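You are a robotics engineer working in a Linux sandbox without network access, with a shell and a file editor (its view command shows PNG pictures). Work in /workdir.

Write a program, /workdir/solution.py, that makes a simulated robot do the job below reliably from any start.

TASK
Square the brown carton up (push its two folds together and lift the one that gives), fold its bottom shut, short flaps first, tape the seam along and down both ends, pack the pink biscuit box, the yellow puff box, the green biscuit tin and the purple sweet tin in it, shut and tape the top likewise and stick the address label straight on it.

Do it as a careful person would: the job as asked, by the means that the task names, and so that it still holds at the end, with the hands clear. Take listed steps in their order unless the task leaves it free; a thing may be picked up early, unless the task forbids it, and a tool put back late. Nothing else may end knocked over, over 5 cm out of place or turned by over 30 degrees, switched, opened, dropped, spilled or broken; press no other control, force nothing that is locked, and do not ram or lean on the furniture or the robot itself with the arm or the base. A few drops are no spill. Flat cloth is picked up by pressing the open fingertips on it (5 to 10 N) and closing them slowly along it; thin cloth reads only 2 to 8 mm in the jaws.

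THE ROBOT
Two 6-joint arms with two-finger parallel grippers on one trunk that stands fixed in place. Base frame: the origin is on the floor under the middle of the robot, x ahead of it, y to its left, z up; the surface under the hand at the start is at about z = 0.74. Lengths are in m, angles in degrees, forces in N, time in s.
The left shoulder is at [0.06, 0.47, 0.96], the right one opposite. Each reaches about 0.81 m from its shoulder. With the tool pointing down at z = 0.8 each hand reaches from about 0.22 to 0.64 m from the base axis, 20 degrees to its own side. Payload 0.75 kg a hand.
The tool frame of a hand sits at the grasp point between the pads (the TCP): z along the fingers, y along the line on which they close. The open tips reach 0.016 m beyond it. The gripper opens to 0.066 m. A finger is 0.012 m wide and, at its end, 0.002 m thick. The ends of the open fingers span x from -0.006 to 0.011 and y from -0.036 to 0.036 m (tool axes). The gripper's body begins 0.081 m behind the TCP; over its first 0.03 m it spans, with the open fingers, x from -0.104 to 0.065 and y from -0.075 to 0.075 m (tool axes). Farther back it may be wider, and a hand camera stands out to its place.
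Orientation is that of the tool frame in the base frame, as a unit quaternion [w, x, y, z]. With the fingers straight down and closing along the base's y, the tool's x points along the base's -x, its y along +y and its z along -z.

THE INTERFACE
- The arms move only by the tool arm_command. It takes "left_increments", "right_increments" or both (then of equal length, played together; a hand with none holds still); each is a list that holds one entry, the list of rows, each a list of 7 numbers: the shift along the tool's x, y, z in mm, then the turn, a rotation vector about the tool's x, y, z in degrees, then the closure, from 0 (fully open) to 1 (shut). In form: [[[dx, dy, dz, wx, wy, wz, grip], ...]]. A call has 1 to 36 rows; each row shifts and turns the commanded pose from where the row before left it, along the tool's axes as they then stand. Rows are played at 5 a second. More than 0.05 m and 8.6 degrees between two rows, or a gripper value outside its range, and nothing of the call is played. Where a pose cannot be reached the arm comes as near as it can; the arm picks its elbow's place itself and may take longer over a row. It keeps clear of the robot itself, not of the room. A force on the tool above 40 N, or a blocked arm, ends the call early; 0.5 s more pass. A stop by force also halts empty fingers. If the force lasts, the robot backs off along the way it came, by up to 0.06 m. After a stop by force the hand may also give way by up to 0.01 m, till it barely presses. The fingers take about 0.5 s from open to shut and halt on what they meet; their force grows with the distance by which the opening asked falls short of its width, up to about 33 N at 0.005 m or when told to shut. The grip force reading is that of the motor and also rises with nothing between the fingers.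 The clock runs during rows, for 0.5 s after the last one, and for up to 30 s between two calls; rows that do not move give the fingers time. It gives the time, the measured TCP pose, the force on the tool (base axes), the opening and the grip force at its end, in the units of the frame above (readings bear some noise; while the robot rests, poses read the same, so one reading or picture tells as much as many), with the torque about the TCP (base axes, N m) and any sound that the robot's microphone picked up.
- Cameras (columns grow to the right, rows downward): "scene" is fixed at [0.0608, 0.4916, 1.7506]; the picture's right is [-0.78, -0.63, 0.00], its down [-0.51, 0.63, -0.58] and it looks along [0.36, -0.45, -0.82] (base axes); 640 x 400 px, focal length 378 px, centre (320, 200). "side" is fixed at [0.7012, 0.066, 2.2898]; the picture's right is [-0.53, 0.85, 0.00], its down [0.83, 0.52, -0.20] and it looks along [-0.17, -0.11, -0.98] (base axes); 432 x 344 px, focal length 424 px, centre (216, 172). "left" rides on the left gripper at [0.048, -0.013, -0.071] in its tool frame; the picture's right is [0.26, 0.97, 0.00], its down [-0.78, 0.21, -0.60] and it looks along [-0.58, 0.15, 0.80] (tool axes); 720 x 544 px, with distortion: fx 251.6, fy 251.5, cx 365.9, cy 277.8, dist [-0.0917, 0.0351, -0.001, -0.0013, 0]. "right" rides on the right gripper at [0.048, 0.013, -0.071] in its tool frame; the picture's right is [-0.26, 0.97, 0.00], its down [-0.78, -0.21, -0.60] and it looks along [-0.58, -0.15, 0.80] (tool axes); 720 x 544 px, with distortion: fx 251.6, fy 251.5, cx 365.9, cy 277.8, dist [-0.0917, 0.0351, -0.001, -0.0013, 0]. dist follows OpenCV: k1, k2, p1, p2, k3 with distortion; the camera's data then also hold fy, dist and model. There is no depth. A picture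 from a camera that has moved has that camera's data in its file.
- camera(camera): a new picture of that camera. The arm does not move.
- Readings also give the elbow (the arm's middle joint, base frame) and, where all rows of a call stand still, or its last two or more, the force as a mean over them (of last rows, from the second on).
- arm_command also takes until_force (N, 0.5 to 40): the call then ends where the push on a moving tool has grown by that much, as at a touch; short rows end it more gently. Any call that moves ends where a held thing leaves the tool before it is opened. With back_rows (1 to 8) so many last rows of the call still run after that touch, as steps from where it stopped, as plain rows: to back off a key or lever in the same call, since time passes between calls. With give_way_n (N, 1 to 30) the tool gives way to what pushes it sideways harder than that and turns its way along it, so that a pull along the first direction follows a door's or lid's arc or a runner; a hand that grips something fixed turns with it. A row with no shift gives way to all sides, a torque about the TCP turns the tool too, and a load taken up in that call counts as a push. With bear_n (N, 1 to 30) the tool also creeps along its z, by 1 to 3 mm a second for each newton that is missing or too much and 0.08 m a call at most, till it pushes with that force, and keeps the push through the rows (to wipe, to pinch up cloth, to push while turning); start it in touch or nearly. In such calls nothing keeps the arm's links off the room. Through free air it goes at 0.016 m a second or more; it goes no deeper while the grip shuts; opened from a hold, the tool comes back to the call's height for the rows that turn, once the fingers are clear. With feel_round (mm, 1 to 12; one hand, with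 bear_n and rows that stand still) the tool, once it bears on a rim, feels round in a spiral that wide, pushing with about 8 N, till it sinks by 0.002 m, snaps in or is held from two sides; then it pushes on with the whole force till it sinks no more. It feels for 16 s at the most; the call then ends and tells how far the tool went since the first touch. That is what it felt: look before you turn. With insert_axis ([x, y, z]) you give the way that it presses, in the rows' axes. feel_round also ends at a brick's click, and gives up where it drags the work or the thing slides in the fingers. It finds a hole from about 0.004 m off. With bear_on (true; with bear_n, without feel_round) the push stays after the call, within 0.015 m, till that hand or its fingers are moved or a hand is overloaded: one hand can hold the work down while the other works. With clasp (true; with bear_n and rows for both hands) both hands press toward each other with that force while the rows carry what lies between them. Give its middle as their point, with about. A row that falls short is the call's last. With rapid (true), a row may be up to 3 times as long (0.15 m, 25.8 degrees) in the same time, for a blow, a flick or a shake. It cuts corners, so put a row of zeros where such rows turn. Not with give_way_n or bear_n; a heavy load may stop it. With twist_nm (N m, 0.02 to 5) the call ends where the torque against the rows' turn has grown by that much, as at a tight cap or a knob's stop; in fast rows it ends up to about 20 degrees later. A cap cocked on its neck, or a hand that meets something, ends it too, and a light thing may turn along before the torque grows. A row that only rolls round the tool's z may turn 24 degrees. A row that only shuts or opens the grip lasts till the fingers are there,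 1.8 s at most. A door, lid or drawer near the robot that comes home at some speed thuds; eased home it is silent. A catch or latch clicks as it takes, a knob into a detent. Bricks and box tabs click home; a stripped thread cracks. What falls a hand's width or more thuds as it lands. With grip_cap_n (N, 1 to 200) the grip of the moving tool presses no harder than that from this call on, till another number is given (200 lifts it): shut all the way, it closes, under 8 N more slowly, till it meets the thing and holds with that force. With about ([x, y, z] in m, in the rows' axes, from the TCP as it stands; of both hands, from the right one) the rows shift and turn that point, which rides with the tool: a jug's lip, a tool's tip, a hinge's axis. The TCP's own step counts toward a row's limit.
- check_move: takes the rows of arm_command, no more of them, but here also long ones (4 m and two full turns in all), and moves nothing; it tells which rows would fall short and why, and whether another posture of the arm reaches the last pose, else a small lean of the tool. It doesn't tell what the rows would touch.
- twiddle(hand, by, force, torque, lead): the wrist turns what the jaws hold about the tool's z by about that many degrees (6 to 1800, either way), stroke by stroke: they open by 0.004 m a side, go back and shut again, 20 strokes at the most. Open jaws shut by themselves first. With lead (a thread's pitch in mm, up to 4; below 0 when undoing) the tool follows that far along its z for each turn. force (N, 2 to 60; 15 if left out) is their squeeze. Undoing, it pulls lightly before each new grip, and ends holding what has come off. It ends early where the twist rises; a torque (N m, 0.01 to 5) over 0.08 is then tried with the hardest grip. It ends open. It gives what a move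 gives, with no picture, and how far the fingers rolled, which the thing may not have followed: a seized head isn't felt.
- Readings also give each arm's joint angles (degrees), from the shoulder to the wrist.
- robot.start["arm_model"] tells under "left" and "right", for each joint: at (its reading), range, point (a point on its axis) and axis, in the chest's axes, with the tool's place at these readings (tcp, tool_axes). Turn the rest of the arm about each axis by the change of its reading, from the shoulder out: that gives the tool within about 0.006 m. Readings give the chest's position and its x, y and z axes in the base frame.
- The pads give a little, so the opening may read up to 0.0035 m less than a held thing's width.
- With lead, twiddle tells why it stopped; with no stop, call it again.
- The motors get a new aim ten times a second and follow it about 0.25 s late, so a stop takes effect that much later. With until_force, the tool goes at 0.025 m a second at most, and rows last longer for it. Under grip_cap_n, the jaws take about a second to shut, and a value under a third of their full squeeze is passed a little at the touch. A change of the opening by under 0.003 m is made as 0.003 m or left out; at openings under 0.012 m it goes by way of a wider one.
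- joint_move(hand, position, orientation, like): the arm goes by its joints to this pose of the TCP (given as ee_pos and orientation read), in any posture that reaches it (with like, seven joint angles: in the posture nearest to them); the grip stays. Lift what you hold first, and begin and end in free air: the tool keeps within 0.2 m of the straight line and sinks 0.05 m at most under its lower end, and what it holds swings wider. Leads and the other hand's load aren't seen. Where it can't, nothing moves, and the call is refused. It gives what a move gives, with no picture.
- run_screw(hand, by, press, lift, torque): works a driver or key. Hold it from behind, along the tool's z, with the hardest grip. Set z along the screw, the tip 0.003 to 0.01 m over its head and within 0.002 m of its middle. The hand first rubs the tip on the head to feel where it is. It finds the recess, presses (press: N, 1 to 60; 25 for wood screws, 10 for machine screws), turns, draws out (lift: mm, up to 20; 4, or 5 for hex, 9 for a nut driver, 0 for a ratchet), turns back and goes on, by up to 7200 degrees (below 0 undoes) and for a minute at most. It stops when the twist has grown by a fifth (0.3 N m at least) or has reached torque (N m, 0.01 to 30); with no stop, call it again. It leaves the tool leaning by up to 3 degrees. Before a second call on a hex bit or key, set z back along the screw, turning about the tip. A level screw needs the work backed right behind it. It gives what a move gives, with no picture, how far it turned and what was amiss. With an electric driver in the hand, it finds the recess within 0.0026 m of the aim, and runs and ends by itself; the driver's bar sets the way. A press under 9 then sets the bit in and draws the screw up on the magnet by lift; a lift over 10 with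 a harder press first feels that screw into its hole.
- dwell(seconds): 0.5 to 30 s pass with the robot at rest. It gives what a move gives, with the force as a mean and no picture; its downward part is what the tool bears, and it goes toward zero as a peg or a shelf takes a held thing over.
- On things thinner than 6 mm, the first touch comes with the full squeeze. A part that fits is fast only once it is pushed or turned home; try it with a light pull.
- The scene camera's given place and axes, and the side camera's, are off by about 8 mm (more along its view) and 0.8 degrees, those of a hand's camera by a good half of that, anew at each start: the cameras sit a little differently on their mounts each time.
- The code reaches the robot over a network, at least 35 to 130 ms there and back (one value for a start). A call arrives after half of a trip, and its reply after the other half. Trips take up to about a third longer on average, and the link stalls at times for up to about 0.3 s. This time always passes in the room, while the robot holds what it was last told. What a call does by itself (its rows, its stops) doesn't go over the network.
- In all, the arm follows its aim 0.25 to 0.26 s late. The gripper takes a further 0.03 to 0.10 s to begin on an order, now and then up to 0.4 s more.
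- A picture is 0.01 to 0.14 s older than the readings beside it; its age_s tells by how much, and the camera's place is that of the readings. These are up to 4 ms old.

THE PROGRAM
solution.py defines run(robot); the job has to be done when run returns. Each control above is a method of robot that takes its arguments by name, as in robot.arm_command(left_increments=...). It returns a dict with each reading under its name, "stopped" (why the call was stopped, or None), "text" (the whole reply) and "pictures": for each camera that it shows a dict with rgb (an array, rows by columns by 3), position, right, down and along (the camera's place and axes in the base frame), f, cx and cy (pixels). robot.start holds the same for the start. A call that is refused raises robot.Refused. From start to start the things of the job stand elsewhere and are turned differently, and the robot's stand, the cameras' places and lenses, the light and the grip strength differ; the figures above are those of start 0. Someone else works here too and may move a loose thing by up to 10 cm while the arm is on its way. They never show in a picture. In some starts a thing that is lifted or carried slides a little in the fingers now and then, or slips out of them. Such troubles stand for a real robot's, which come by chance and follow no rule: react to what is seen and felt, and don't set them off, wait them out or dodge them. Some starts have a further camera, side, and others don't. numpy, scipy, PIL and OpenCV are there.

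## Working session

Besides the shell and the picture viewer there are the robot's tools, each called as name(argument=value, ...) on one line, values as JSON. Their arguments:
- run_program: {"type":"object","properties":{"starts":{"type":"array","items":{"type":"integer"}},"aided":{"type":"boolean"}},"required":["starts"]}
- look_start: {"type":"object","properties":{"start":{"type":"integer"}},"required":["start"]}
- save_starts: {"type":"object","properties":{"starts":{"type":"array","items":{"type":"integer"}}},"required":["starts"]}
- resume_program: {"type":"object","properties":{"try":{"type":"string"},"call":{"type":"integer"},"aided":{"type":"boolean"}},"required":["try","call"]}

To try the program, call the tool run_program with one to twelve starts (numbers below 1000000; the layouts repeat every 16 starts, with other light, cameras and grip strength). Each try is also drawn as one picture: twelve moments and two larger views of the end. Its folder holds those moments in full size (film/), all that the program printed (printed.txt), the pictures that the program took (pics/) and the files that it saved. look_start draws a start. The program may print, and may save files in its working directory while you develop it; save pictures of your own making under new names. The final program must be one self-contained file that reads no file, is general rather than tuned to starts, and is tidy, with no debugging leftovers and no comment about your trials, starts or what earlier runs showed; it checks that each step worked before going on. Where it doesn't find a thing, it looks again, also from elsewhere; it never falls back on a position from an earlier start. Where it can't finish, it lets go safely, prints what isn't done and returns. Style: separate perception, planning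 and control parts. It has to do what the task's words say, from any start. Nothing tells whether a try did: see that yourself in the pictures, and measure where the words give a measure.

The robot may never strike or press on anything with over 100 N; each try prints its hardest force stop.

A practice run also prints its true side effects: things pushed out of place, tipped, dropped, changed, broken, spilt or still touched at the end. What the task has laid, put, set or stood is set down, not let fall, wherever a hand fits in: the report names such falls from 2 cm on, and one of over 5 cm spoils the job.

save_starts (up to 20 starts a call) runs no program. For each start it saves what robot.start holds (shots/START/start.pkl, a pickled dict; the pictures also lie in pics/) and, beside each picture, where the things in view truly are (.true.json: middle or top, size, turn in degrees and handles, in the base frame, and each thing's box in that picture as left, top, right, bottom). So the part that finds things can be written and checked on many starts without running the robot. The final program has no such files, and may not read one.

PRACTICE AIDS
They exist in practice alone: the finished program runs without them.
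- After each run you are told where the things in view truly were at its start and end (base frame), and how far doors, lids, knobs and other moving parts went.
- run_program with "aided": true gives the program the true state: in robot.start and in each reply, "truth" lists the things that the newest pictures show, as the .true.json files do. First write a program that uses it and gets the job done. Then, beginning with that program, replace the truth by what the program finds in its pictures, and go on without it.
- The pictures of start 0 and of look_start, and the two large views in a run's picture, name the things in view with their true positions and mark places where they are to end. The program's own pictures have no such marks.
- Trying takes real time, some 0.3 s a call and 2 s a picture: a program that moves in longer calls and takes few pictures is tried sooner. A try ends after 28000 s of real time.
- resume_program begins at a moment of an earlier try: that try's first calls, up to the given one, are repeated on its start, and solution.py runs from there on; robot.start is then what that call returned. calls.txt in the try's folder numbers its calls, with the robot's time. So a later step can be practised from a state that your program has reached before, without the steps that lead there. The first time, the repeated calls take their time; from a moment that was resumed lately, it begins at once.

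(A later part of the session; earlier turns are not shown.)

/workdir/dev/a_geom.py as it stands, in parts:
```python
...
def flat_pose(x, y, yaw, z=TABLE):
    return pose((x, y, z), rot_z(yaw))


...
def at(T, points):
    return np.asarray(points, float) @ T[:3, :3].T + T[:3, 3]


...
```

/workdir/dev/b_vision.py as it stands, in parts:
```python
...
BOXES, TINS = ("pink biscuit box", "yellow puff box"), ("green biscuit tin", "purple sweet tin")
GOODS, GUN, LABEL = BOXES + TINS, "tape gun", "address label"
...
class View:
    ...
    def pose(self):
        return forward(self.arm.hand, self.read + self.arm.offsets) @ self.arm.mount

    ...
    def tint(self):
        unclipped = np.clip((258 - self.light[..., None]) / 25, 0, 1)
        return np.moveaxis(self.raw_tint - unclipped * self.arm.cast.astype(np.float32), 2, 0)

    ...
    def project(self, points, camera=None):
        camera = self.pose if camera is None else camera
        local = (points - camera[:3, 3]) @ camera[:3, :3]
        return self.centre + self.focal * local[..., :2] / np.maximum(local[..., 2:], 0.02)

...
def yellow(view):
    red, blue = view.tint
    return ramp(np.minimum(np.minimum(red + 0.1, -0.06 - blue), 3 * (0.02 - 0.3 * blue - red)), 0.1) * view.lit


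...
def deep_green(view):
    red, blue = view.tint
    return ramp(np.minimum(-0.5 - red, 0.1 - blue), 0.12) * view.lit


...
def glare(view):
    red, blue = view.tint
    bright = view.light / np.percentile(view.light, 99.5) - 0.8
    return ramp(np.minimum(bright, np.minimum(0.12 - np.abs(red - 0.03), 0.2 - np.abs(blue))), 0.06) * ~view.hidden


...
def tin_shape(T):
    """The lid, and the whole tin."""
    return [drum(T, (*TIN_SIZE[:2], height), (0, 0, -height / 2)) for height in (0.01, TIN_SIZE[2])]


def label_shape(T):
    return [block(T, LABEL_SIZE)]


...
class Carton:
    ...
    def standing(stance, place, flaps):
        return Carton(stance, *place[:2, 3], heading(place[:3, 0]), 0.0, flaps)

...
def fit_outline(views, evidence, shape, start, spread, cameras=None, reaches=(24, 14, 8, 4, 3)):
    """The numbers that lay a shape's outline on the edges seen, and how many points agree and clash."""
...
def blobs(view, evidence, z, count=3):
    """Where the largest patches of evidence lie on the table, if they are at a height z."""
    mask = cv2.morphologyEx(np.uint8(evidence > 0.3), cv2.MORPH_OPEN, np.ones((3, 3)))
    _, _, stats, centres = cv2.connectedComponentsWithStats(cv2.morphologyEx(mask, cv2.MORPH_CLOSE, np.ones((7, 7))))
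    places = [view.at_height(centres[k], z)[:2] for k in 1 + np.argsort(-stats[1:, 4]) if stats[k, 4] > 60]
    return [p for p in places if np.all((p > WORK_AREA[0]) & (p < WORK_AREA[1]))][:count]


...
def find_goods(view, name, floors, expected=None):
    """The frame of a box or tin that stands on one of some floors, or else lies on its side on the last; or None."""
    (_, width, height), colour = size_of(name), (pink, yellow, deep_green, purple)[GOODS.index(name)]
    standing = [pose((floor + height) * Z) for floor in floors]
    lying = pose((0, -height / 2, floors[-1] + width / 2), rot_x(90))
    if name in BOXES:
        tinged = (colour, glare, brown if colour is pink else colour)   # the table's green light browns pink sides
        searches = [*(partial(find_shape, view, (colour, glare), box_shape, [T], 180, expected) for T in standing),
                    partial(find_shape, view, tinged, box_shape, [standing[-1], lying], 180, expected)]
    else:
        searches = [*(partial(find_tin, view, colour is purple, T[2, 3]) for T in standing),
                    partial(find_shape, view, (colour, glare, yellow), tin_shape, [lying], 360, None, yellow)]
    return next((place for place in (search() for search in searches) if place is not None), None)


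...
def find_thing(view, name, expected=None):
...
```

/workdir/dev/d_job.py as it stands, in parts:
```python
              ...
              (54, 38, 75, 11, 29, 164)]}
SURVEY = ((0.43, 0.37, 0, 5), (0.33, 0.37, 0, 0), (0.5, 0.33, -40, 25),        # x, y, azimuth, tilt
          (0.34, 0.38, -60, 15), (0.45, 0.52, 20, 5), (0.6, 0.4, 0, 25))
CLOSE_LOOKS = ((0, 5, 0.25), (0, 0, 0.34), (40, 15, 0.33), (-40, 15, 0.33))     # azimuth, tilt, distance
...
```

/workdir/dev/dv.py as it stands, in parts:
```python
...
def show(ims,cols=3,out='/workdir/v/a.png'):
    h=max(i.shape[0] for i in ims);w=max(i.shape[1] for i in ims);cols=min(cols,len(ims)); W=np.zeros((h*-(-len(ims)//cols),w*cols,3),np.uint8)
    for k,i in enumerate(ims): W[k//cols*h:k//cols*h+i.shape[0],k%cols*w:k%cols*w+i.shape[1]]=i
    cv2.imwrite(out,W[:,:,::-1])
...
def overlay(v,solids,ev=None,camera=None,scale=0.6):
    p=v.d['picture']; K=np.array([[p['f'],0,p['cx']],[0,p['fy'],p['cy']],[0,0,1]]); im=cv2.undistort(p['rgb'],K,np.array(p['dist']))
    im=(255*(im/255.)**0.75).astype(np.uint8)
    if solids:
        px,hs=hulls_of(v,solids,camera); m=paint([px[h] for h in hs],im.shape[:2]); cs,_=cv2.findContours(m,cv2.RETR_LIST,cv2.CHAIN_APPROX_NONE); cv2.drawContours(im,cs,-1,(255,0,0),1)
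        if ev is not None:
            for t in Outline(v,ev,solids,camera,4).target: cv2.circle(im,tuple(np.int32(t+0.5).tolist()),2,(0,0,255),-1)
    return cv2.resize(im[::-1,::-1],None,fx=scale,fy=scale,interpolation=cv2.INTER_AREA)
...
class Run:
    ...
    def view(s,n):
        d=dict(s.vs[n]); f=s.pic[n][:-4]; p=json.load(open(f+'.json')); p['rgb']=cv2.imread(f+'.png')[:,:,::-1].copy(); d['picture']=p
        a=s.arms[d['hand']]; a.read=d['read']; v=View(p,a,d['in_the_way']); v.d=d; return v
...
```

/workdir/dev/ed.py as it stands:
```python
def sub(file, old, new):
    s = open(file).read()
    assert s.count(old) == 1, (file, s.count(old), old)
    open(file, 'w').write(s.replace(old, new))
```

```bash
cd /workdir/dev; cat x14.py; echo ------; cat /tmp/x.py; echo ------; cat harness.py; echo -----; cat gl lg drop x12.py
```

```text
def drop_goods(j, plan):
    """plan: name -> list of rows (int) or (x, y, z, azimuth, tilt, roll) release poses."""
    j.surveyed = j.surveyed or dict(j.things)
    send = Body.send; todo = [None]
    def slipping(b, steps, options):
        if len(j.left.held) and 'left' in steps and todo[0] is not None:
            n = len(steps['left'])
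            if isinstance(todo[0], tuple):
                x, y, z, az, tilt, roll = todo[0]; todo[0] = None
                send(b, {h: s[:3] for h, s in steps.items()}, options); j.left.synced = False; b.resync('left')
                j.left.aim = j.left.joints
                T = touch((x, y, TABLE + z), tool(az, tilt, roll), FINGERTIP)
                b.approach(0.08, left=[raised(T, 0.06), T]); log('TOPPLE', j.left.pose[:3, 3])
                j.left.held = NOTHING; b.hold(6, left=OPEN); raise Trouble('dropped')
            if todo[0] < n:
                k = max(1, todo[0]); todo[0] = None
                send(b, {h: s[:k] for h, s in steps.items()}, options); log('DROP', j.left.pose[:3, 3])
                j.left.held = NOTHING; j.left.aim = j.left.joints; j.left.synced = False
                b.hold(6, left=OPEN); raise Trouble('dropped')
            todo[0] -= n
        return send(b, steps, options)
    Body.send = slipping
    def tell(tag, name):
        TAP.camera(camera='scene'); log(tag, TAP.n, name, true_thing(name), 'in rim', at(inv(j.carton.rim), TAP.truth[name]['centre']))
    for name, rows in plan:
        rows = list(rows); fails = 0
        while fails < 3:
            if todo[0] is None and rows: todo[0] = rows.pop(0)
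            try: j.pack(name); break
            except (Trouble, TAP.Refused) as e:
                fails += str(e) != 'dropped'
                with suppress(Trouble): j.let_go(False)
                tell('LANDED', name)
        else: log('FAILED', name); return
        todo[0] = None; tell('END', name)
------
RESUME='/workdir/runs/135_start406/state_332.pkl'
def drop_goods(j, plan):
    """plan: name -> list of rows (int) or (x, y, z, azimuth, tilt, roll) release poses."""
    j.surveyed = j.surveyed or dict(j.things)
    send = Body.send; todo = [None]
    def slipping(b, steps, options):
        if len(j.left.held) and 'left' in steps and todo[0] is not None:
            n = len(steps['left'])
            if isinstance(todo[0], tuple):
                x, y, z, az, tilt, roll = todo[0]; todo[0] = None
                send(b, {h: s[:3] for h, s in steps.items()}, options); j.left.synced = False; b.resync('left')
                j.left.aim = j.left.joints
                T = touch((x, y, TABLE + z), tool(az, tilt, roll), FINGERTIP)
                b.approach(0.08, left=[raised(T, 0.06), T]); log('TOPPLE', j.left.pose[:3, 3])
                j.left.held = NOTHING; b.hold(6, left=OPEN); raise Trouble('dropped')
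            if todo[0] < n:
                k = max(1, todo[0]); todo[0] = None
                send(b, {h: s[:k] for h, s in steps.items()}, options); log('DROP', j.left.pose[:3, 3])
                j.left.held = NOTHING; j.left.aim = j.left.joints; j.left.synced = False
                b.hold(6, left=OPEN); raise Trouble('dropped')
            todo[0] -= n
        return send(b, steps, options)
    Body.send = slipping
    def tell(tag, name):
        TAP.camera(camera='scene'); log(tag, TAP.n, name, true_thing(name), 'in rim', at(inv(j.carton.rim), TAP.truth[name]['centre']))
    for name, rows in plan:
        rows = list(rows); fails = 0
        while fails < 3:
            if todo[0] is None and rows: todo[0] = rows.pop(0)
            try: j.pack(name); break
            except (Trouble, TAP.Refused) as e:
                fails += str(e) != 'dropped'
                with suppress(Trouble): j.let_go(False)
                tell('LANDED', name)
        else: log('FAILED', name); return
        todo[0] = None; tell('END', name)
def EXPERIMENT(j):
    drop_goods(j, zip(GOODS, (((0.50, 0.19, 0.09, -30, 95, 90), (0.5, 0.2, 0.085, -30, 90, -90)), ((0.48, 0.22, 0.085, -20, 90, 90), 11, 19),
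      ((0.42, 0.22, 0.06, -30, 70, 180), (0.5, 0.22, 0.05, 10, 70, 180), 22), ((0.45, 0.3, 0.05, -30, 70, 180), 9, (0.4, 0.2, 0.05, -50, 70, 180), 20))))
------


# ---- development harness (not part of the final program)
import pickle, os, sys, time, traceback, json, functools
np.set_printoptions(precision=3, suppress=True, linewidth=220)
LOG = open('log.txt', 'w')
def log(*a): print(*a, file=LOG, flush=True)
class Tap:
    def __init__(s, robot): s.r = robot; s.start = robot.start; s.Refused = robot.Refused; s.n = 0; s.heard = ''; s.truth = {}; s.clock = robot.start.get('clock', 0); s.see(robot.start); s.last = robot.start
    def see(s, r):
        s.clock = r.get('clock', s.clock)
        for t in r.get('truth') or []: s.truth[t['name']] = dict(t, at=s.clock)
    def __getattr__(s, name):
        def f(**k):
            r = getattr(s.r, name)(**k); s.n += 1; s.see(r)
            s.heard += ''.join(l for l in r['text'].splitlines() if l.startswith('heard'))
            if name != 'camera': s.last = r
            extra = [l for l in r['text'].split('\n') if l and not l.startswith(('left_', 'right_', 'chest', 'clock', 'right joints', 'left joints', 'stops so far', 'taken'))]
            if extra: log('      !', s.n, r.get('clock'), ' | '.join(extra)[:260])
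            return r
        return f
TAP = None; JOB = None; VIEWS = []; REC = []
def true_carton():
    T = TAP.truth
    if 'brown carton' not in T: return ''
    c = T['brown carton']; s = ''
    if 'brown carton back wall' in T:
        s = f"mid {((np.array(c['centre']) + T['brown carton back wall']['centre']) / 2).round(3)} "
    s += f"yaw {wrap(c.get('yaw', 0) + 90):.1f} tilt {c.get('tilt')} "
    for n, t in sorted(T.items()):
        if 'now' in t: s += ''.join(w[0] for w in n.split()[2:]) + ('=' if t['at'] >= TAP.clock - 1.0 else '~') + f"{t['now']:.0f} "
    return s
def true_thing(name):
    t = TAP.truth.get('blue tape gun' if name == GUN else name)
    return f"true {t['centre']} yaw {t['yaw']} tilt {t.get('tilt')}" if t else ''
def _spy_vision():
    g = globals(); fc, ft, vi, fw, tc = find_carton, find_thing, View.__init__, fits_well, tape_cover; last = [None]
    def init(s, picture, arm, *a):
        vi(s, picture, arm, *a); s.n = TAP.n
        VIEWS.append(dict(n=s.n, hand=arm.hand, read=s.read, in_the_way=s.in_the_way, truth=dict(TAP.truth), width=arm.width))
    def fits(a, c, least=40): last[0] = (a, c, least); return fw(a, c, least)
    def carton(views, guesses, spread, *a, **k):
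        t0 = time.time(); c = fc(views, guesses, spread, *a, **k); ns = [v.n for v in views]
        VIEWS[-1]['carton'] = (ns, [(x.stance, x.numbers) for x in guesses], spread, c and (c.stance, c.numbers))
        log('    carton', ns, c and (c.stance, c.numbers[:2].round(3).tolist(), c.numbers[2:].round().astype(int).tolist()), last[0], f'{time.time()-t0:.1f}s |', true_carton()); return c
    def thing(view, name, *a, **k):
        T = ft(view, name, *a, **k); log('    thing', view.n, name, None if T is None else (T[:3, 3], round(heading(T[:3, 0])), T[2, 1:3].round().astype(int).tolist()), true_thing(name)); return T
    def cover(view, *a):
        r = tc(view, *a); log('    tape', view.n, ''.join('?' if np.isnan(x) else '#' if x else '.' for x in r)); return r
    fh = find_hanging_label
    def hang(view, E):
        T = fh(view, E); log('    hanging', view.n, last[0], None if T is None else np.degrees(np.cross(X, (inv(JOB.carton.rim) @ T)[:3, 1])).round(1)); return T
    View.__init__ = init; g.update(find_hanging_label=hang, find_carton=carton, find_thing=thing, fits_well=fits, tape_cover=cover)
def _spy_job():
    quiet = ('spread_of_hands', 'bend', 'reach_folds', 'dab', 'steps', 'expect', 'push_both', 'look', 'see_carton', 'see_thing')
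    for name, f in list(vars(Job).items()):
        if callable(f) and not name.startswith('_') and name not in quiet:
            def wrap_(f, name):
                @functools.wraps(f)
                def g(s, *a, **k):
                    log(f'  > {name} {a[0] if a and isinstance(a[0], str) else ""} call {TAP.n} t={TAP.clock:.0f}'); save(f'{TAP.n:03d}')
                    try: return f(s, *a, **k)
                    except (Trouble, TAP.Refused) as e:
                        if not hasattr(e, 'told'):
                            e.told = 1; log('  TROUBLE', TAP.n, e, [(x.name, x.lineno) for x in traceback.extract_tb(e.__traceback__) if x.name != 'g'][:4]); status()
                        raise
                return g
            setattr(Job, name, wrap_(f, name))
    send = Body.send
    def spy(b, steps, options):
        r = send(b, steps, options); fr = [x for x in traceback.extract_stack() if hasattr(Job, x.name) and x.name != '__init__']
        where = (fr[-1].name, fr[-1].lineno) if fr else None
        REC.append((TAP.n, TAP.clock, where, r, {h: dict(pose=a.pose, goal=a.goal, push=a.push.copy(), width=a.width, F=TAP.last.get(h + '_wrist_force'), q=a.joints) for h, a in b.arms.items() if h in steps}))
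        if FILM and where and where[0] in FILM and FILM_FROM <= TAP.n: snap(where[0], FILM_CAMS)
        if ROLLER_LOG and where and where[0] == 'run_tape' and 'right' in steps and 'blue tape gun' in TAP.truth:
            h = TAP.heard.replace('heard: ', '').replace('rip', 'R').replace('snap', 'S').replace(', ', ''); TAP.heard = ''
            log('    roller', true_roller(JOB), f"w{JOB.right.width*1000:.1f} x{at(inv(JOB.carton.rim) @ JOB.right.pose, JOB.right.push_point)[0]*1000:.0f}", h)
        if TAP.n >= LAST_CALL: raise SystemExit
        return r
    Body.send = spy
def true_roller(j):
    TAP.camera(camera='scene'); T=TAP.truth; t=T['blue tape gun']; c=np.array(t['centre']); d=unit(c-t['handles'][0])
    zz=-j.right.pose[:3,2]; zz=unit(zz-d*(zz@d)); R=np.c_[d,np.cross(zz,d),zz]@rot_z(-heading((0.094,0.018)))
    mid=(np.array(T['brown carton']['centre'])+T['brown carton back wall']['centre'])/2; yaw=j.carton.yaw+wrap(T['brown carton']['yaw']+90-j.carton.yaw,180)
    P=inv(flat_pose(mid[0],mid[1],yaw,mid[2]+0.048))@pose(c,R)@ROLLER
    return f"{P[0,3]*1000:.0f},{P[1,3]*1000:.0f},{P[2,3]*1000:.0f} p{-np.degrees(np.arctan2(P[2,0],P[1,0])):.0f}"
ROLLER_LOG = False
FILM = (); FILM_CAMS = ('scene',); FILM_FROM = 0; LAST_CALL = 9999
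def status(tag=''):
    for h, a in JOB.body.arms.items():
        if a.aim is not None: log('   ', TAP.n, tag, h[0], 'p', a.pose[:3, 3], 'err', ((a.pose - a.goal)[:3, 3] * 1000).round(1), 'F', TAP.last.get(h + '_wrist_force'), 'w', a.width)
def snap(tag, cams=('scene',)):
    for c in cams: TAP.camera(camera=c)
    log('    snap', TAP.n, tag, true_carton(), TAP.truth.get('brown carton right wall', {}).get('centre'))
def save(tag):
    b = JOB.body; r = b.robot; b.robot = None
    for a in b.arms.values(): a.blind = np.packbits(a.blind) if np.ndim(a.blind) == 2 else a.blind
    def plain(o):
        if isinstance(o, (Body, Arm, Carton, Obstacle, Job)): return ('@', type(o).__name__, plain(vars(o)))
        if isinstance(o, dict): return {k: plain(v) for k, v in o.items()}
        return o
    pickle.dump((TAP.n, STEP[0], plain(JOB), TAP.truth), open(f'state_{tag}.pkl', 'wb')); b.robot = r
    for a in b.arms.values(): a.blind = np.unpackbits(a.blind).reshape(544, 720) > 0 if np.ndim(a.blind) == 1 else a.blind
def revive(o):
    if isinstance(o, tuple) and o and isinstance(o[0], str) and o[0] == '@':
        c = globals()[o[1]]; x = Arm('left') if c is Arm else c.__new__(c); x.__dict__.update(revive(o[2]))
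        if c is Arm and np.ndim(x.blind) == 1: x.blind = np.unpackbits(x.blind).reshape(544, 720) > 0
        return x
    return {k: revive(v) for k, v in o.items()} if isinstance(o, dict) else o
STEP = [0]; RESUME = None; STOP = None; FIRST = None; TRIES = 4; EXPERIMENT = None
final_run = run
def run(robot):
    global TAP, JOB
    TAP = Tap(robot); _spy_vision(); _spy_job(); JOB = Job(TAP); first = 0
    if RESUME:
        TAP.n, first, state, truth = pickle.load(open(RESUME, 'rb')); TAP.truth = {**truth, **TAP.truth}; old = revive(state)
        JOB.body.__dict__.update({k: v for k, v in vars(old.body).items() if k != 'robot'})
        JOB.__dict__.update({k: v for k, v in vars(old).items() if k not in ('body', 'left', 'right')}); JOB.left, JOB.right = JOB.body.arms.values()
        if len(JOB.right.held): JOB.right.held = GUN_OUTLINE if len(JOB.right.held) > 8 else LABEL_OUTLINE
    try:
        if EXPERIMENT: EXPERIMENT(JOB)
        else:
            steps = JOB.steps(); every = Job.steps; count = {}
            def numbered(i, what, step):
                def f():
                    STEP[0] = i; count[i] = count.get(i, 0) + 1; log(f'== {i} {what}')
                    if count[i] > TRIES: raise SystemExit
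                    return step()
                return what, f
            JOB.steps = lambda: [numbered(i, *s) for i, s in enumerate(steps)][first if FIRST is None else FIRST:STOP]
            real = Job; js = JOB.steps; del JOB.__dict__['steps']; real.steps = lambda s: js(); new = Job.__new__; Job.__init__ = lambda s, r: None; Job.__new__ = lambda c, *a: JOB
            final_run(TAP)
    except SystemExit: log('gave up')
    except Exception: log(traceback.format_exc()); print('EXC')
    log('end', TAP.n, TAP.clock, true_carton()); T = TAP.truth
    if T.get('address label', {}).get('centre', [0, 0, 0])[2] > 0.83 and JOB.carton: log('label', wrap(T['address label']['yaw'] - T['brown carton']['yaw'], 90), (at(inv(JOB.carton.rim), T['address label']['centre']) * 1000).round(), 'gun', true_thing(GUN))
    pickle.dump((REC, VIEWS), open('rec.pkl', 'wb')); save('end')
-----
#!/bin/bash
W=${W:-150} /workdir/dev/lg $1 | grep -v "^ [0-9]* [lr] p\|> let_go\|> park\|> see_goods\|> pack\|dropped \[" | sed -E 's/ (biscuit|puff|sweet) (box|tin)//g; s/[()]//g; s/0\./\./g; s/, / /g' | awk '{k=$1$3$4; if ($4=="None" && k==p) next; p=k; print}'
#!/bin/bash
# compact log of newest run (or given pattern)
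cd /workdir/runs; d=$(ls -d ${1:-[0-9]}*/|sort|tail -1); echo $d
sed -E 's/ (bbf|btf|fbf|ftf|lbf|ltf|rbf|rtf)[=~]-?[01]\b//g; s/ (bw|rw)[=~][0-9]+//g; s/; the commanded pose is now.*//; s/array//g; s/ +/ /g' $d/log.txt | cut -c1-${W:-230}
#!/bin/bash
cd /workdir/dev; (echo "RESUME='/workdir/runs/$1/state_$2.pkl'; DROP_ROW=$3"; cat x12.py) > /tmp/x.py; ./mk /tmp/x.py
def EXPERIMENT(j):
    # open the fingers at a given row after the gun has been gripped, as a slip would
    send = Body.send; left = [None]
    def slipping(b, steps, options):
        if j.right.held is GUN_OUTLINE and 'right' in steps and left[0] != -1:
            if left[0] is None: left[0] = DROP_ROW
            n = len(steps['right'])
            if left[0] < n:
                k = max(1, left[0]); left[0] = -1
                send(b, {h: s[:k] for h, s in steps.items()}, options); status('DROP')
                a = j.right; a.held, a.load = NOTHING, NO_LOAD
                b.hold(6, right=OPEN); raise Trouble('dropped')
            left[0] -= n
        return send(b, steps, options)
    Body.send = slipping
    try: j.take_gun(); j.lane_tried = True; j.run_tape(j.carton.rim); j.put_gun_back()
    except Trouble: j.let_go(False)
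    snap('fallen', ('right',)); log(true_thing(GUN))
    for _ in range(3):
        try: j.tidy_gun(); break
        except Trouble: j.let_go(False)
    snap('end'); log(true_thing(GUN)); j.park()
```

```bash
cd /workdir/dev; cat dv.py; echo -----; cat q34.py; echo -----; cat q36.py; echo ----; ls ../runs | tail -30; ./gl 138 | tail -80
```

```text
import pickle,glob,sys,warnings; warnings.simplefilter("ignore")
exec(open('/workdir/dev/a_geom.py').read())
for f in sorted(glob.glob('/workdir/dev/b_*.py')): exec(open(f).read())
exec(open('/workdir/dev/c_control.py').read())
for f in sorted(glob.glob('/workdir/dev/d_*.py')): exec(open(f).read())
np.set_printoptions(precision=3,suppress=True,linewidth=200)
def proj(p,T,X):
    c=(np.asarray(X)-T[:3,3])@T[:3,:3]; x=c[...,0]/c[...,2]; y=c[...,1]/c[...,2]
    if 'dist' in p:
        k1,k2,p1,p2,k3=p['dist']; r=x*x+y*y; f=1+k1*r+k2*r*r
        x,y=x*f+2*p1*x*y+p2*(r+2*x*x), y*f+p1*(r+2*y*y)+2*p2*x*y
    u=np.stack([p['f']*x+p['cx'],p.get('fy',p['f'])*y+p['cy']],-1); u[c[...,2]<0.005]=-1e4; return u
def ortho_view(p,T,o,ex,ey,ra,rb,res,grid=0.01,gamma=0.55):
    a=np.arange(ra[0],ra[1],res); b=np.arange(rb[1],rb[0],-res)
    P=np.asarray(o)+a[None,:,None]*np.asarray(ex)+b[:,None,None]*np.asarray(ey); u=proj(p,T,P).astype(np.float32)
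    im=cv2.remap(p['rgb'],u[...,0],u[...,1],cv2.INTER_CUBIC); im=(255*(im/255.)**gamma).astype(np.uint8); ov=im.copy()
    for g in np.arange(np.ceil(ra[0]/grid)*grid,ra[1],grid):
        x=int(round((g-ra[0])/res)); cv2.line(ov,(x,0),(x,len(b)),(255,0,0),1); cv2.putText(im,f'{g*1000:.0f}',(x+1,10),0,0.33,(255,255,0),1)
    for g in np.arange(np.ceil(rb[0]/grid)*grid,rb[1],grid):
        y=int(round((rb[1]-g)/res)); cv2.line(ov,(0,y),(len(a),y),(255,0,0),1); cv2.putText(im,f'{g*1000:.0f}',(1,y-1),0,0.33,(255,255,0),1)
    return cv2.addWeighted(im,0.7,ov,0.3,0)
def show(ims,cols=3,out='/workdir/v/a.png'):
    h=max(i.shape[0] for i in ims);w=max(i.shape[1] for i in ims);cols=min(cols,len(ims)); W=np.zeros((h*-(-len(ims)//cols),w*cols,3),np.uint8)
    for k,i in enumerate(ims): W[k//cols*h:k//cols*h+i.shape[0],k%cols*w:k%cols*w+i.shape[1]]=i
    cv2.imwrite(out,W[:,:,::-1])
def load(pat):
    f=sorted(glob.glob('/workdir/runs/'+pat))[-1]; p,arms,truth=pickle.load(open(f,'rb')); c=f[:-4].split('_')[-1]
    tcp={h:forward(h,a[0]+a[1]) for h,a in arms.items()}
    T=tcp[c]@arms[c][2] if c in arms else pose(p['position'],square_up(np.c_[p['right'],p['down'],p['along']]))
    return p,T,tcp,truth
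def mkview(d,arm):
    arm.read=d['read']; v=View(d['picture'],arm); v.d=d; return v
def overlay(v,solids,ev=None,camera=None,scale=0.6):
    p=v.d['picture']; K=np.array([[p['f'],0,p['cx']],[0,p['fy'],p['cy']],[0,0,1]]); im=cv2.undistort(p['rgb'],K,np.array(p['dist']))
    im=(255*(im/255.)**0.75).astype(np.uint8)
    if solids:
        px,hs=hulls_of(v,solids,camera); m=paint([px[h] for h in hs],im.shape[:2]); cs,_=cv2.findContours(m,cv2.RETR_LIST,cv2.CHAIN_APPROX_NONE); cv2.drawContours(im,cs,-1,(255,0,0),1)
        if ev is not None:
            for t in Outline(v,ev,solids,camera,4).target: cv2.circle(im,tuple(np.int32(t+0.5).tolist()),2,(0,0,255),-1)
    return cv2.resize(im[::-1,::-1],None,fx=scale,fy=scale,interpolation=cv2.INTER_AREA)
def flat_true(t):
    t=t['brown carton']; yaw=t['yaw']+90; c=np.array(t['centre'])-rot_z(yaw)@(0,0.075,0); return Carton('lying',c[0],c[1],yaw,88)
def data(s):
    D=pickle.load(open(f'/workdir/runs/076_start{s}/data.pkl','rb')); arms={h:Arm(h) for h in SIDE}; C=pickle.load(open('/workdir/dev/cals.pkl','rb'))[s]
    for h in arms: arms[h].__dict__.update(C[h])
    return D,arms
import json
def revive(o):
    if isinstance(o, tuple) and o and isinstance(o[0], str) and o[0] == '@':
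        c = globals()[o[1]]; x = Arm('left') if c is Arm else c.__new__(c); x.__dict__.update(revive(o[2]))
        if c is Arm and np.ndim(x.blind) == 1: x.blind = np.unpackbits(x.blind).reshape(544, 720) > 0
        return x
    return {k: revive(v) for k, v in o.items()} if isinstance(o, dict) else o
class Run:
    def __init__(s,pat='[0-9]*'):
        s.d=sorted(glob.glob('/workdir/runs/'+pat+'*/'))[-1]; s.rec,vs=pickle.load(open(s.d+'rec.pkl','rb')); s.vs={v['n']:v for v in vs}
        s.job=revive(pickle.load(open(s.d+'state_end.pkl','rb'))[2]); s.arms=s.job.body.arms
        pics=sorted((f for f in glob.glob(s.d+'pics/*.png') if '/000_' not in f),key=lambda f:int(f.split('/')[-1].split('_')[0]))
        ns=[int(l.split()[0]) for l in open(s.d+'calls.txt') if l.split()[-1]=='camera']; s.pic=dict(zip(ns[::-1],pics[::-1]))
    def view(s,n):
        d=dict(s.vs[n]); f=s.pic[n][:-4]; p=json.load(open(f+'.json')); p['rgb']=cv2.imread(f+'.png')[:,:,::-1].copy(); d['picture']=p
        a=s.arms[d['hand']]; a.read=d['read']; v=View(p,a,d['in_the_way']); v.d=d; return v
    def moves(s,a,b):
        for n,t,w,r,H in s.rec:
            if a<=n<=b: print(n,f'{t:.0f}',w,r[0] or '',*[f"| {h[0]} {x['pose'][:3,3]} e{((x['pose']-x['goal'])[:3,3]*1000).round().astype(int)} P{x['push'].round().astype(int)} w{x['width']}" for h,x in H.items()])
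def evim(ev,scale=0.6): return cv2.resize(np.uint8(np.repeat(ev[::-1,::-1,None],3,2)*127+128),None,fx=scale,fy=scale,interpolation=cv2.INTER_AREA)
def taping(pat,k=0):
    R=Run(pat); L=open(R.d+'log.txt').read().split('\n'); st=[int(l.split('call')[1].split()[0]) for l in L if '> run_tape' in l][k]
    heard={int(l.split()[1]):l.split('heard: ')[1] for l in L if 'heard' in l}
    c=revive(pickle.load(open(R.d+f'state_{st:03d}.pkl','rb'))[2]).carton; out=[]
    for n,t,w,_,H in R.rec:
        if st+3<n<st+24 and w[0]=='run_tape':
            if 'right' in H:
                P,G=(inv(c.rim)@H['right'][k]@inv(GUN_GRASP)@ROLLER for k in ('pose','goal')); out.append(f"{n} {(P[:3,3]*1000).round().astype(int)} e{((P-G)[:3,3]*1000).round().astype(int)} p{-np.degrees(np.arctan2(P[2,0],P[1,0])):.0f} w{H['right']['width']*1000:.1f} {heard.get(n,'')}")
            else: out.append(f"{n} L e{((inv(c.rim)@H['left']['pose']-inv(c.rim)@H['left']['goal'])[:3,3]*1000).round().astype(int)}")
    print(pat,' | '.join(out).replace('[ ','[').replace('  ',' '))
def taping(pat,k=0,F=False):
    R=Run(pat); L=open(R.d+'log.txt').read().split('\n'); st=[int(l.split('call')[1].split()[0]) for l in L if '> run_tape' in l][k]
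    heard={int(l.split()[1]):l.split('heard: ')[1] for l in L if 'heard' in l}
    c=revive(pickle.load(open(R.d+f'state_{st:03d}.pkl','rb'))[2]).carton; out=[]
    for n,t,w,_,H in R.rec:
        if n>st+3:
            if w[0]=='put_gun_back': break
            if 'right' in H:
                P,G=(inv(c.rim)@H['right'][k]@inv(GUN_GRASP)@ROLLER for k in ('pose','goal')); i=lambda v:','.join(str(int(round(x))) for x in v)
                out.append(f"{n} {i(P[:3,3]*1000)} e{i((P-G)[1:3,3]*1000)} p{-np.degrees(np.arctan2(P[2,0],P[1,0])):.0f} w{H['right']['width']*1000:.1f} {heard.get(n,'')}"+(f" F{i(c.rim[:3,:3].T@H['right']['F'])}" if F else ''))
    print(pat,' | '.join(out).replace('  ',' '))
-----
# goods finder on recorded views: normal cases
exec(open('dv.py').read())
import os,time,re
from collections import Counter
res=Counter(); errs=[]; t0=time.time()
ds=[d.split('/')[-2] for d in sorted(glob.glob('/workdir/runs/*/')) if os.path.exists(d+'rec.pkl') and re.match(sys.argv[1],d.split('/')[-2])]
for d in ds:
    R=Run(d); L=open(R.d+'log.txt').read().split('\n'); exp={}
    for l in L:
        m=re.match(r'\s+thing (\d+) ((?:pink|yellow|green|purple) \w+ \w+) (None|\(array\(\[(.*?)\]\), (-?\d+))(.*)',l)
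        if not m: continue
        n,name=int(m[1]),m[2]; old=None if m[3]=='None' else flat_pose(*eval(m[4])[:2],int(m[5]),eval(m[4])[2]); v=R.view(n)
        T=find_thing(v,name,exp.get(name)); tr=v.d['truth'].get(name)
        if old is not None: exp[name]=old
        k=('none' if old is None else 'old', 'none' if T is None else 'side' if not lies_properly(T) else 'table' if T[2,3]<0.78 else 'board')
        res[k]+=1
        if k not in (('old','board'),('none','none')): print(d[:3],d[9:],n,name[:6],k,None if T is None else (T[:3,3],round(heading(T[:3,0]))),tr and (tr['centre'],tr['yaw'],tr.get('tilt')),flush=True)
print(res,time.time()-t0)
-----
# goods finder against the truth, on all left views of aided runs
exec(open('dv.py').read())
import os,time,re
from collections import Counter
res=Counter(); t0=time.time()
for d in sys.argv[1:]:
    R=Run(d); done=set()
    for n in sorted(R.vs):
        D=R.vs[n]
        if D['hand']!='left' or n<330 or not D['truth']: continue
        now=max(t['at'] for t in D['truth'].values()); v=None
        for name in GOODS:
            tr=D['truth'].get(name)
            if not tr or tr['at']<now or abs(tr['centre'][1])<0.08: continue
            if abs(tr['centre'][2]-0.766)<0.0015 and tr['tilt']==0 and n%4: continue
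            v=v or R.view(n); key=(name,tuple(np.round(tr['centre'],2)),tuple(np.round(v.pose[:3,3],2)))
            if key in done: continue
            done.add(key); T=find_thing(v,name); side=45<tr['tilt']<135
            if T is None: r='none'
            else:
                c=at(T,(0,0,-0.018)); e=c-tr['centre']
                r='FAR' if np.linalg.norm(e[:2])>0.025 else 'CLASS' if side==lies_properly(T) else 'HEIGHT' if abs(e[2])>0.0055 else 'ok'
            res[('side' if side else 'flat',name[:1]+name[-1],r)]+=1
            if r not in('ok','none'): print(d,n,name[:6],r,c,lies_properly(T),tr['centre'],tr['tilt'],'cam',v.pose[:3,3]-tr['centre'],flush=True)
print(sorted(res.items()),time.time()-t0)
----
129_start217
130_start218
131_start219
132_start218
133_start221
134_start300
134_start301
134_start302
134_start303
134_start304
134_start305
134_start306
134_start307
134_start308
134_start309
135_start406
135_start408
136_start310
136_start311
136_start312
136_start313
136_start314
136_start315
136_start316
136_start317
136_start318
136_start319
137_start406
138_start406
dry
138_start406/
 thing 336 pink [.491 .28  .784] 33 [0 1] true [.491 .281 .766] yaw 33.0 tilt 0
 thing 340 pink [.488 .281 .784] 33 [0 1] true [.491 .281 .766] yaw 33.0 tilt 0
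TOPPLE [.484 .197 .827]
LANDED 358 pink true [.543 .172 .758] yaw 59.0 tilt 0 in rim [ .175 .193 -.081]
 thing 365 pink [.543 .172 .776] 58 [0 1] true [.543 .172 .758] yaw 59.0 tilt 0
 thing 368 pink [.545 .17  .776] 60 [0 1] true [.543 .172 .758] yaw 59.0 tilt 0
 thing 372 pink [.539 .171 .776] 58 [0 1] true [.543 .172 .758] yaw 59.0 tilt 0
TOPPLE [.485 .212 .824]
LANDED 390 pink true [.519 .166 .758] yaw -141.0 tilt 0 in rim [ .151 .187 -.081]
 thing 397 pink [.518 .164 .776] 40 [0 1] true [.519 .166 .758] yaw -141.0 tilt 0
 thing 401 pink [.515 .165 .776] 39 [0 1] true [.519 .166 .758] yaw -141.0 tilt 0
END 409 pink true [.412 -.02 .766] yaw -89.0 tilt 0 in rim [ .039 .004 -.073]
 thing 413 yellow [.439 .361 .784] 34 [0 1] true [.439 .361 .766] yaw 33.0 tilt 0
 thing 417 yellow [.488 .34  .784] 33 [0 1] true [.492 .34 .766] yaw 33.0 tilt 0
 thing 421 yellow [.492 .34  .784] 32 [0 1] true [.492 .34 .766] yaw 33.0 tilt 0
 thing 425 yellow [.488 .339 .784] 33 [0 1] true [.492 .34 .766] yaw 33.0 tilt 0
TOPPLE [.464 .224 .823]
LANDED 443 yellow true [.528 .21 .763] yaw 79.0 tilt 6 in rim [ .161 .231 -.076]
 thing 450 yellow [.528 .213 .784] 78 [0 1] true [.528 .21 .763] yaw 79.0 tilt 6
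 thing 453 yellow [.527 .209 .784] 79 [0 1] true [.528 .21 .763] yaw 79.0 tilt 6
 thing 457 yellow [.526 .214 .784] 81 [0 1] true [.528 .21 .763] yaw 79.0 tilt 6
DROP [.464 .115 .975]
 ! 461 77.9 heard: thud
LANDED 472 yellow true [.405 .173 .758] yaw -76.0 tilt 0 in rim [ .037 .197 -.081]
 thing 479 yellow None true [.405 .173 .758] yaw -76.0 tilt 0
 TROUBLE 506 the yellow is not seen ['see_goods' 2026 'see_thing' 1560]
LANDED 516 yellow true [.405 .173 .758] yaw -76.0 tilt 0 in rim [ .037 .197 -.081]
 thing 523 yellow None true [.405 .173 .758] yaw -76.0 tilt 0
 thing 526 yellow [.404 .173 .776] -77 [0 1] true [.405 .173 .758] yaw -76.0 tilt 0
 thing 529 yellow [.405 .173 .776] -77 [0 1] true [.405 .173 .758] yaw -76.0 tilt 0
 thing 533 yellow [.403 .171 .776] -76 [0 1] true [.405 .173 .758] yaw -76.0 tilt 0
 ! 536 858.1 stopped in row 3 left hand: the held thing left the tool
DROP [.402 .171 .823]
LANDED 549 yellow true [.407 .176 .758] yaw -76.0 tilt 0 in rim [ .039 .2 -.081]
 thing 556 yellow [.407 .176 .776] -78 [0 1] true [.407 .176 .758] yaw -76.0 tilt 0
 thing 560 yellow [.405 .175 .776] -76 [0 1] true [.407 .176 .758] yaw -76.0 tilt 0
END 568 yellow true [.339 -.025 .765] yaw -88.0 tilt 0 in rim [-.034 .001 -.074]
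 thing 572 green [.581 .34  .785] 0 [0 1] true [.582 .34 .766] yaw 33.0 tilt 0
 thing 576 green [.581 .34  .785] 0 [0 1] true [.582 .34 .766] yaw 33.0 tilt 0
 ! 581 922.5 stopped in row 8 left hand: the held thing left the tool
 TROUBLE 581 stopped in row 8 left hand: the held thing left the tool
LANDED 593 green true [.561 .335 .766] yaw 5.0 tilt 0 in rim [ .197 .355 -.073]
 thing 600 green [.56  .335 .785] 0 [0 1] true [.561 .335 .766] yaw 5.0 tilt 0
 thing 604 green [.559 .335 .785] 0 [0 1] true [.561 .335 .766] yaw 5.0 tilt 0
TOPPLE [.482 .209 .807]
 ! 612 966.8 stopped in row 3 left hand: the force on the tool passed its limit at 40 N the readings are from after the stop
 TROUBLE 612 stopped in row 3 left hand: the force on the tool passed its limit at 40 N the readings are from after the stop
LANDED 613 green true [.506 .213 .807] yaw -137.0 tilt 83 in rim [ .139 .235 -.031]
 thing 623 green None true [.506 .213 .807] yaw -137.0 tilt 83
 TROUBLE 650 the green is not seen ['see_goods' 2026 'see_thing' 1560]
LANDED 660 green true [.506 .213 .807] yaw -137.0 tilt 83 in rim [ .139 .235 -.031]
 thing 667 green None true [.506 .213 .807] yaw -137.0 tilt 83
 TROUBLE 694 the green is not seen ['see_goods' 2026 'see_thing' 1560]
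LANDED 704 green true [.506 .213 .807] yaw -137.0 tilt 83 in rim [ .139 .235 -.031]
FAILED green
end 704 1077.4 mid [ .372 -.022 .79 ] yaw 2.0 tilt 90 bbf~90 btf~-35 fbf~90 ftf~-32 lbf~90 lw~87 rbf~90 
```

```bash
cd /workdir/dev; cat ed.py; cat > /tmp/p.py <<'E'
from ed import sub
sub('d_job.py','''SURVEY = ((0.43, 0.37, 0, 5), (0.33, 0.37, 0, 0), (0.5, 0.33, -40, 25),        # x, y, azimuth, tilt
          (0.34, 0.38, -60, 15), (0.45, 0.52, 20, 5), (0.6, 0.4, 0, 25))''',
'''SURVEY = ((0.43, 0.37, 0, 5), (0.33, 0.37, 0, 0), (0.5, 0.33, -40, 25),        # x, y, azimuth, tilt
          (0.4, 0.2, -20, 0), (0.34, 0.38, -60, 15), (0.45, 0.52, 20, 5), (0.6, 0.4, 0, 25))''')
sub('b_vision.py','''                    partial(find_shape, view, (colour, glare, yellow), tin_shape, [lying], 360, None, yellow)]
''','''                    partial(find_shape, view, (colour, glare, yellow), tin_shape, [lying], 360, None, yellow),
                    partial(find_shape, view, (colour, glare, yellow), upturned_tin_shape, standing[-1:], 15)]
''')
sub('b_vision.py','''def label_shape(T):''','''def upturned_tin_shape(T):
    return tin_shape(T)[1:]


def label_shape(T):''')
E
PYTHONPATH=. python3 /tmp/p.py
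cat > q37.py <<'E'
exec(open('dv.py').read())
import time
R=Run(sys.argv[1]); name=GOODS[int(sys.argv[2])]; ims=[]
for n in sorted(R.vs):
    if int(sys.argv[3])<=n<=int(sys.argv[4]) and R.vs[n]['hand']=='left':
        v=R.view(n); t0=time.time(); T=find_thing(v,name); tr=v.d['truth'].get(name)
        print(n,None if T is None else (T[:3,3],T[2,:3].round(1)),f'{time.time()-t0:.1f}s',tr and (tr['centre'],tr['tilt']))
        ims.append(overlay(v,[] if T is None else (box_shape if name in BOXES else tin_shape)(T),scale=0.5))
show(ims,4)
E
python3 q37.py 138 2 620 650
```

```text
def sub(file, old, new):
    s = open(file).read()
    assert s.count(old) == 1, (file, s.count(old), old)
    open(file, 'w').write(s.replace(old, new))
620 None 0.3s ([0.506, 0.213, 0.807], 83)
623 None 0.3s ([0.506, 0.213, 0.807], 83)
626 (array([0.564, 0.135, 0.777]), array([0., 0., 1.])) 0.3s ([0.506, 0.213, 0.807], 83)
629 None 0.3s ([0.506, 0.213, 0.807], 83)
632 None 0.3s ([0.506, 0.213, 0.807], 83)
635 None 0.3s ([0.506, 0.213, 0.807], 83)
638 None 0.3s ([0.506, 0.213, 0.807], 83)
641 None 0.4s ([0.506, 0.213, 0.807], 83)
644 None 0.3s ([0.506, 0.213, 0.807], 83)
647 None 0.3s ([0.506, 0.213, 0.807], 83)
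650 None 0.4s ([0.506, 0.213, 0.807], 83)
```

View /workdir/v/a.png

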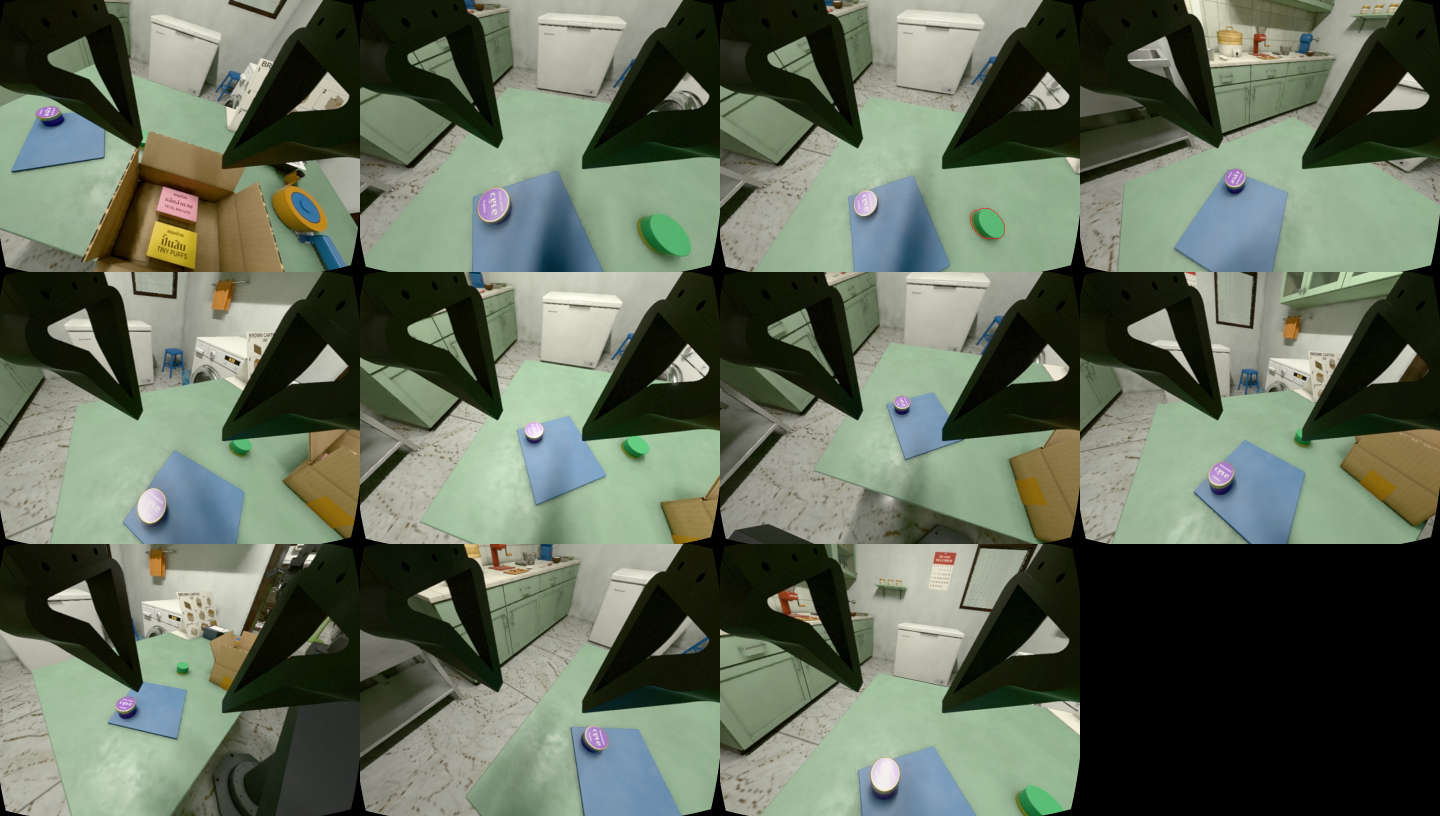

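```bash
cd /workdir/dev; cat > q38.py <<'E'
exec(open('dv.py').read())
R=Run('138'); ims=[]
for n in (623,626,635,632):
    v=R.view(n); T=pose((0.564,0.135,0.777)); c=v.project(T[:3,3]).astype(int); w=70
    p=v.d['picture']; K=np.array([[p['f'],0,p['cx']],[0,p['fy'],p['cy']],[0,0,1]]); im=cv2.undistort(p['rgb'],K,np.array(p['dist']))
    def crop(a): 
        a=np.pad(a,((w,w),(w,w))+((0,0),)*(a.ndim-2))[c[1]:c[1]+2*w,c[0]:c[0]+2*w]
        if a.ndim==2: a=np.uint8(np.repeat(a[...,None],3,2)*127+128)
        return cv2.resize(a,None,fx=1.8,fy=1.8,interpolation=cv2.INTER_NEAREST)
    ev=np.max([deep_green(v),glare(v),yellow(v)],axis=0)
    ims+=[crop(im),crop(deep_green(v)),crop(yellow(v)),crop(ev)]
    print(n,v.tint[:,c[1],c[0]],v.tint[:,c[1],min(719,c[0]+60)],blobs(v,deep_green(v),0.777,4))
    def shape(x): return [at(flat_pose(x[0],x[1],0,0.777),upturned_tin_shape(np.eye(4))[0])]
    print(fit_outline([v],[ev],shape,(0.564,0.135),(0.01,0.01),reaches=(20,12,8,4,3)))
show(ims,4)
E
python3 q38.py
```

```text
623 [-0.934 -0.554] [-0.129 -1.24 ] [array([0.56 , 0.142])]
(array([0.565, 0.136]), 36, 24)
626 [-0.902 -0.536] [-0.221 -0.198] [array([0.56 , 0.139])]
(array([0.564, 0.135]), 31, 8)
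635 [-0.902 -0.537] [-0.222 -0.202] [array([0.554, 0.141])]
(array([0.565, 0.134]), 16, 11)
632 [-0.901 -0.537] [-0.234 -0.209] [array([0.553, 0.148])]
(array([0.568, 0.124]), 15, 0)
```

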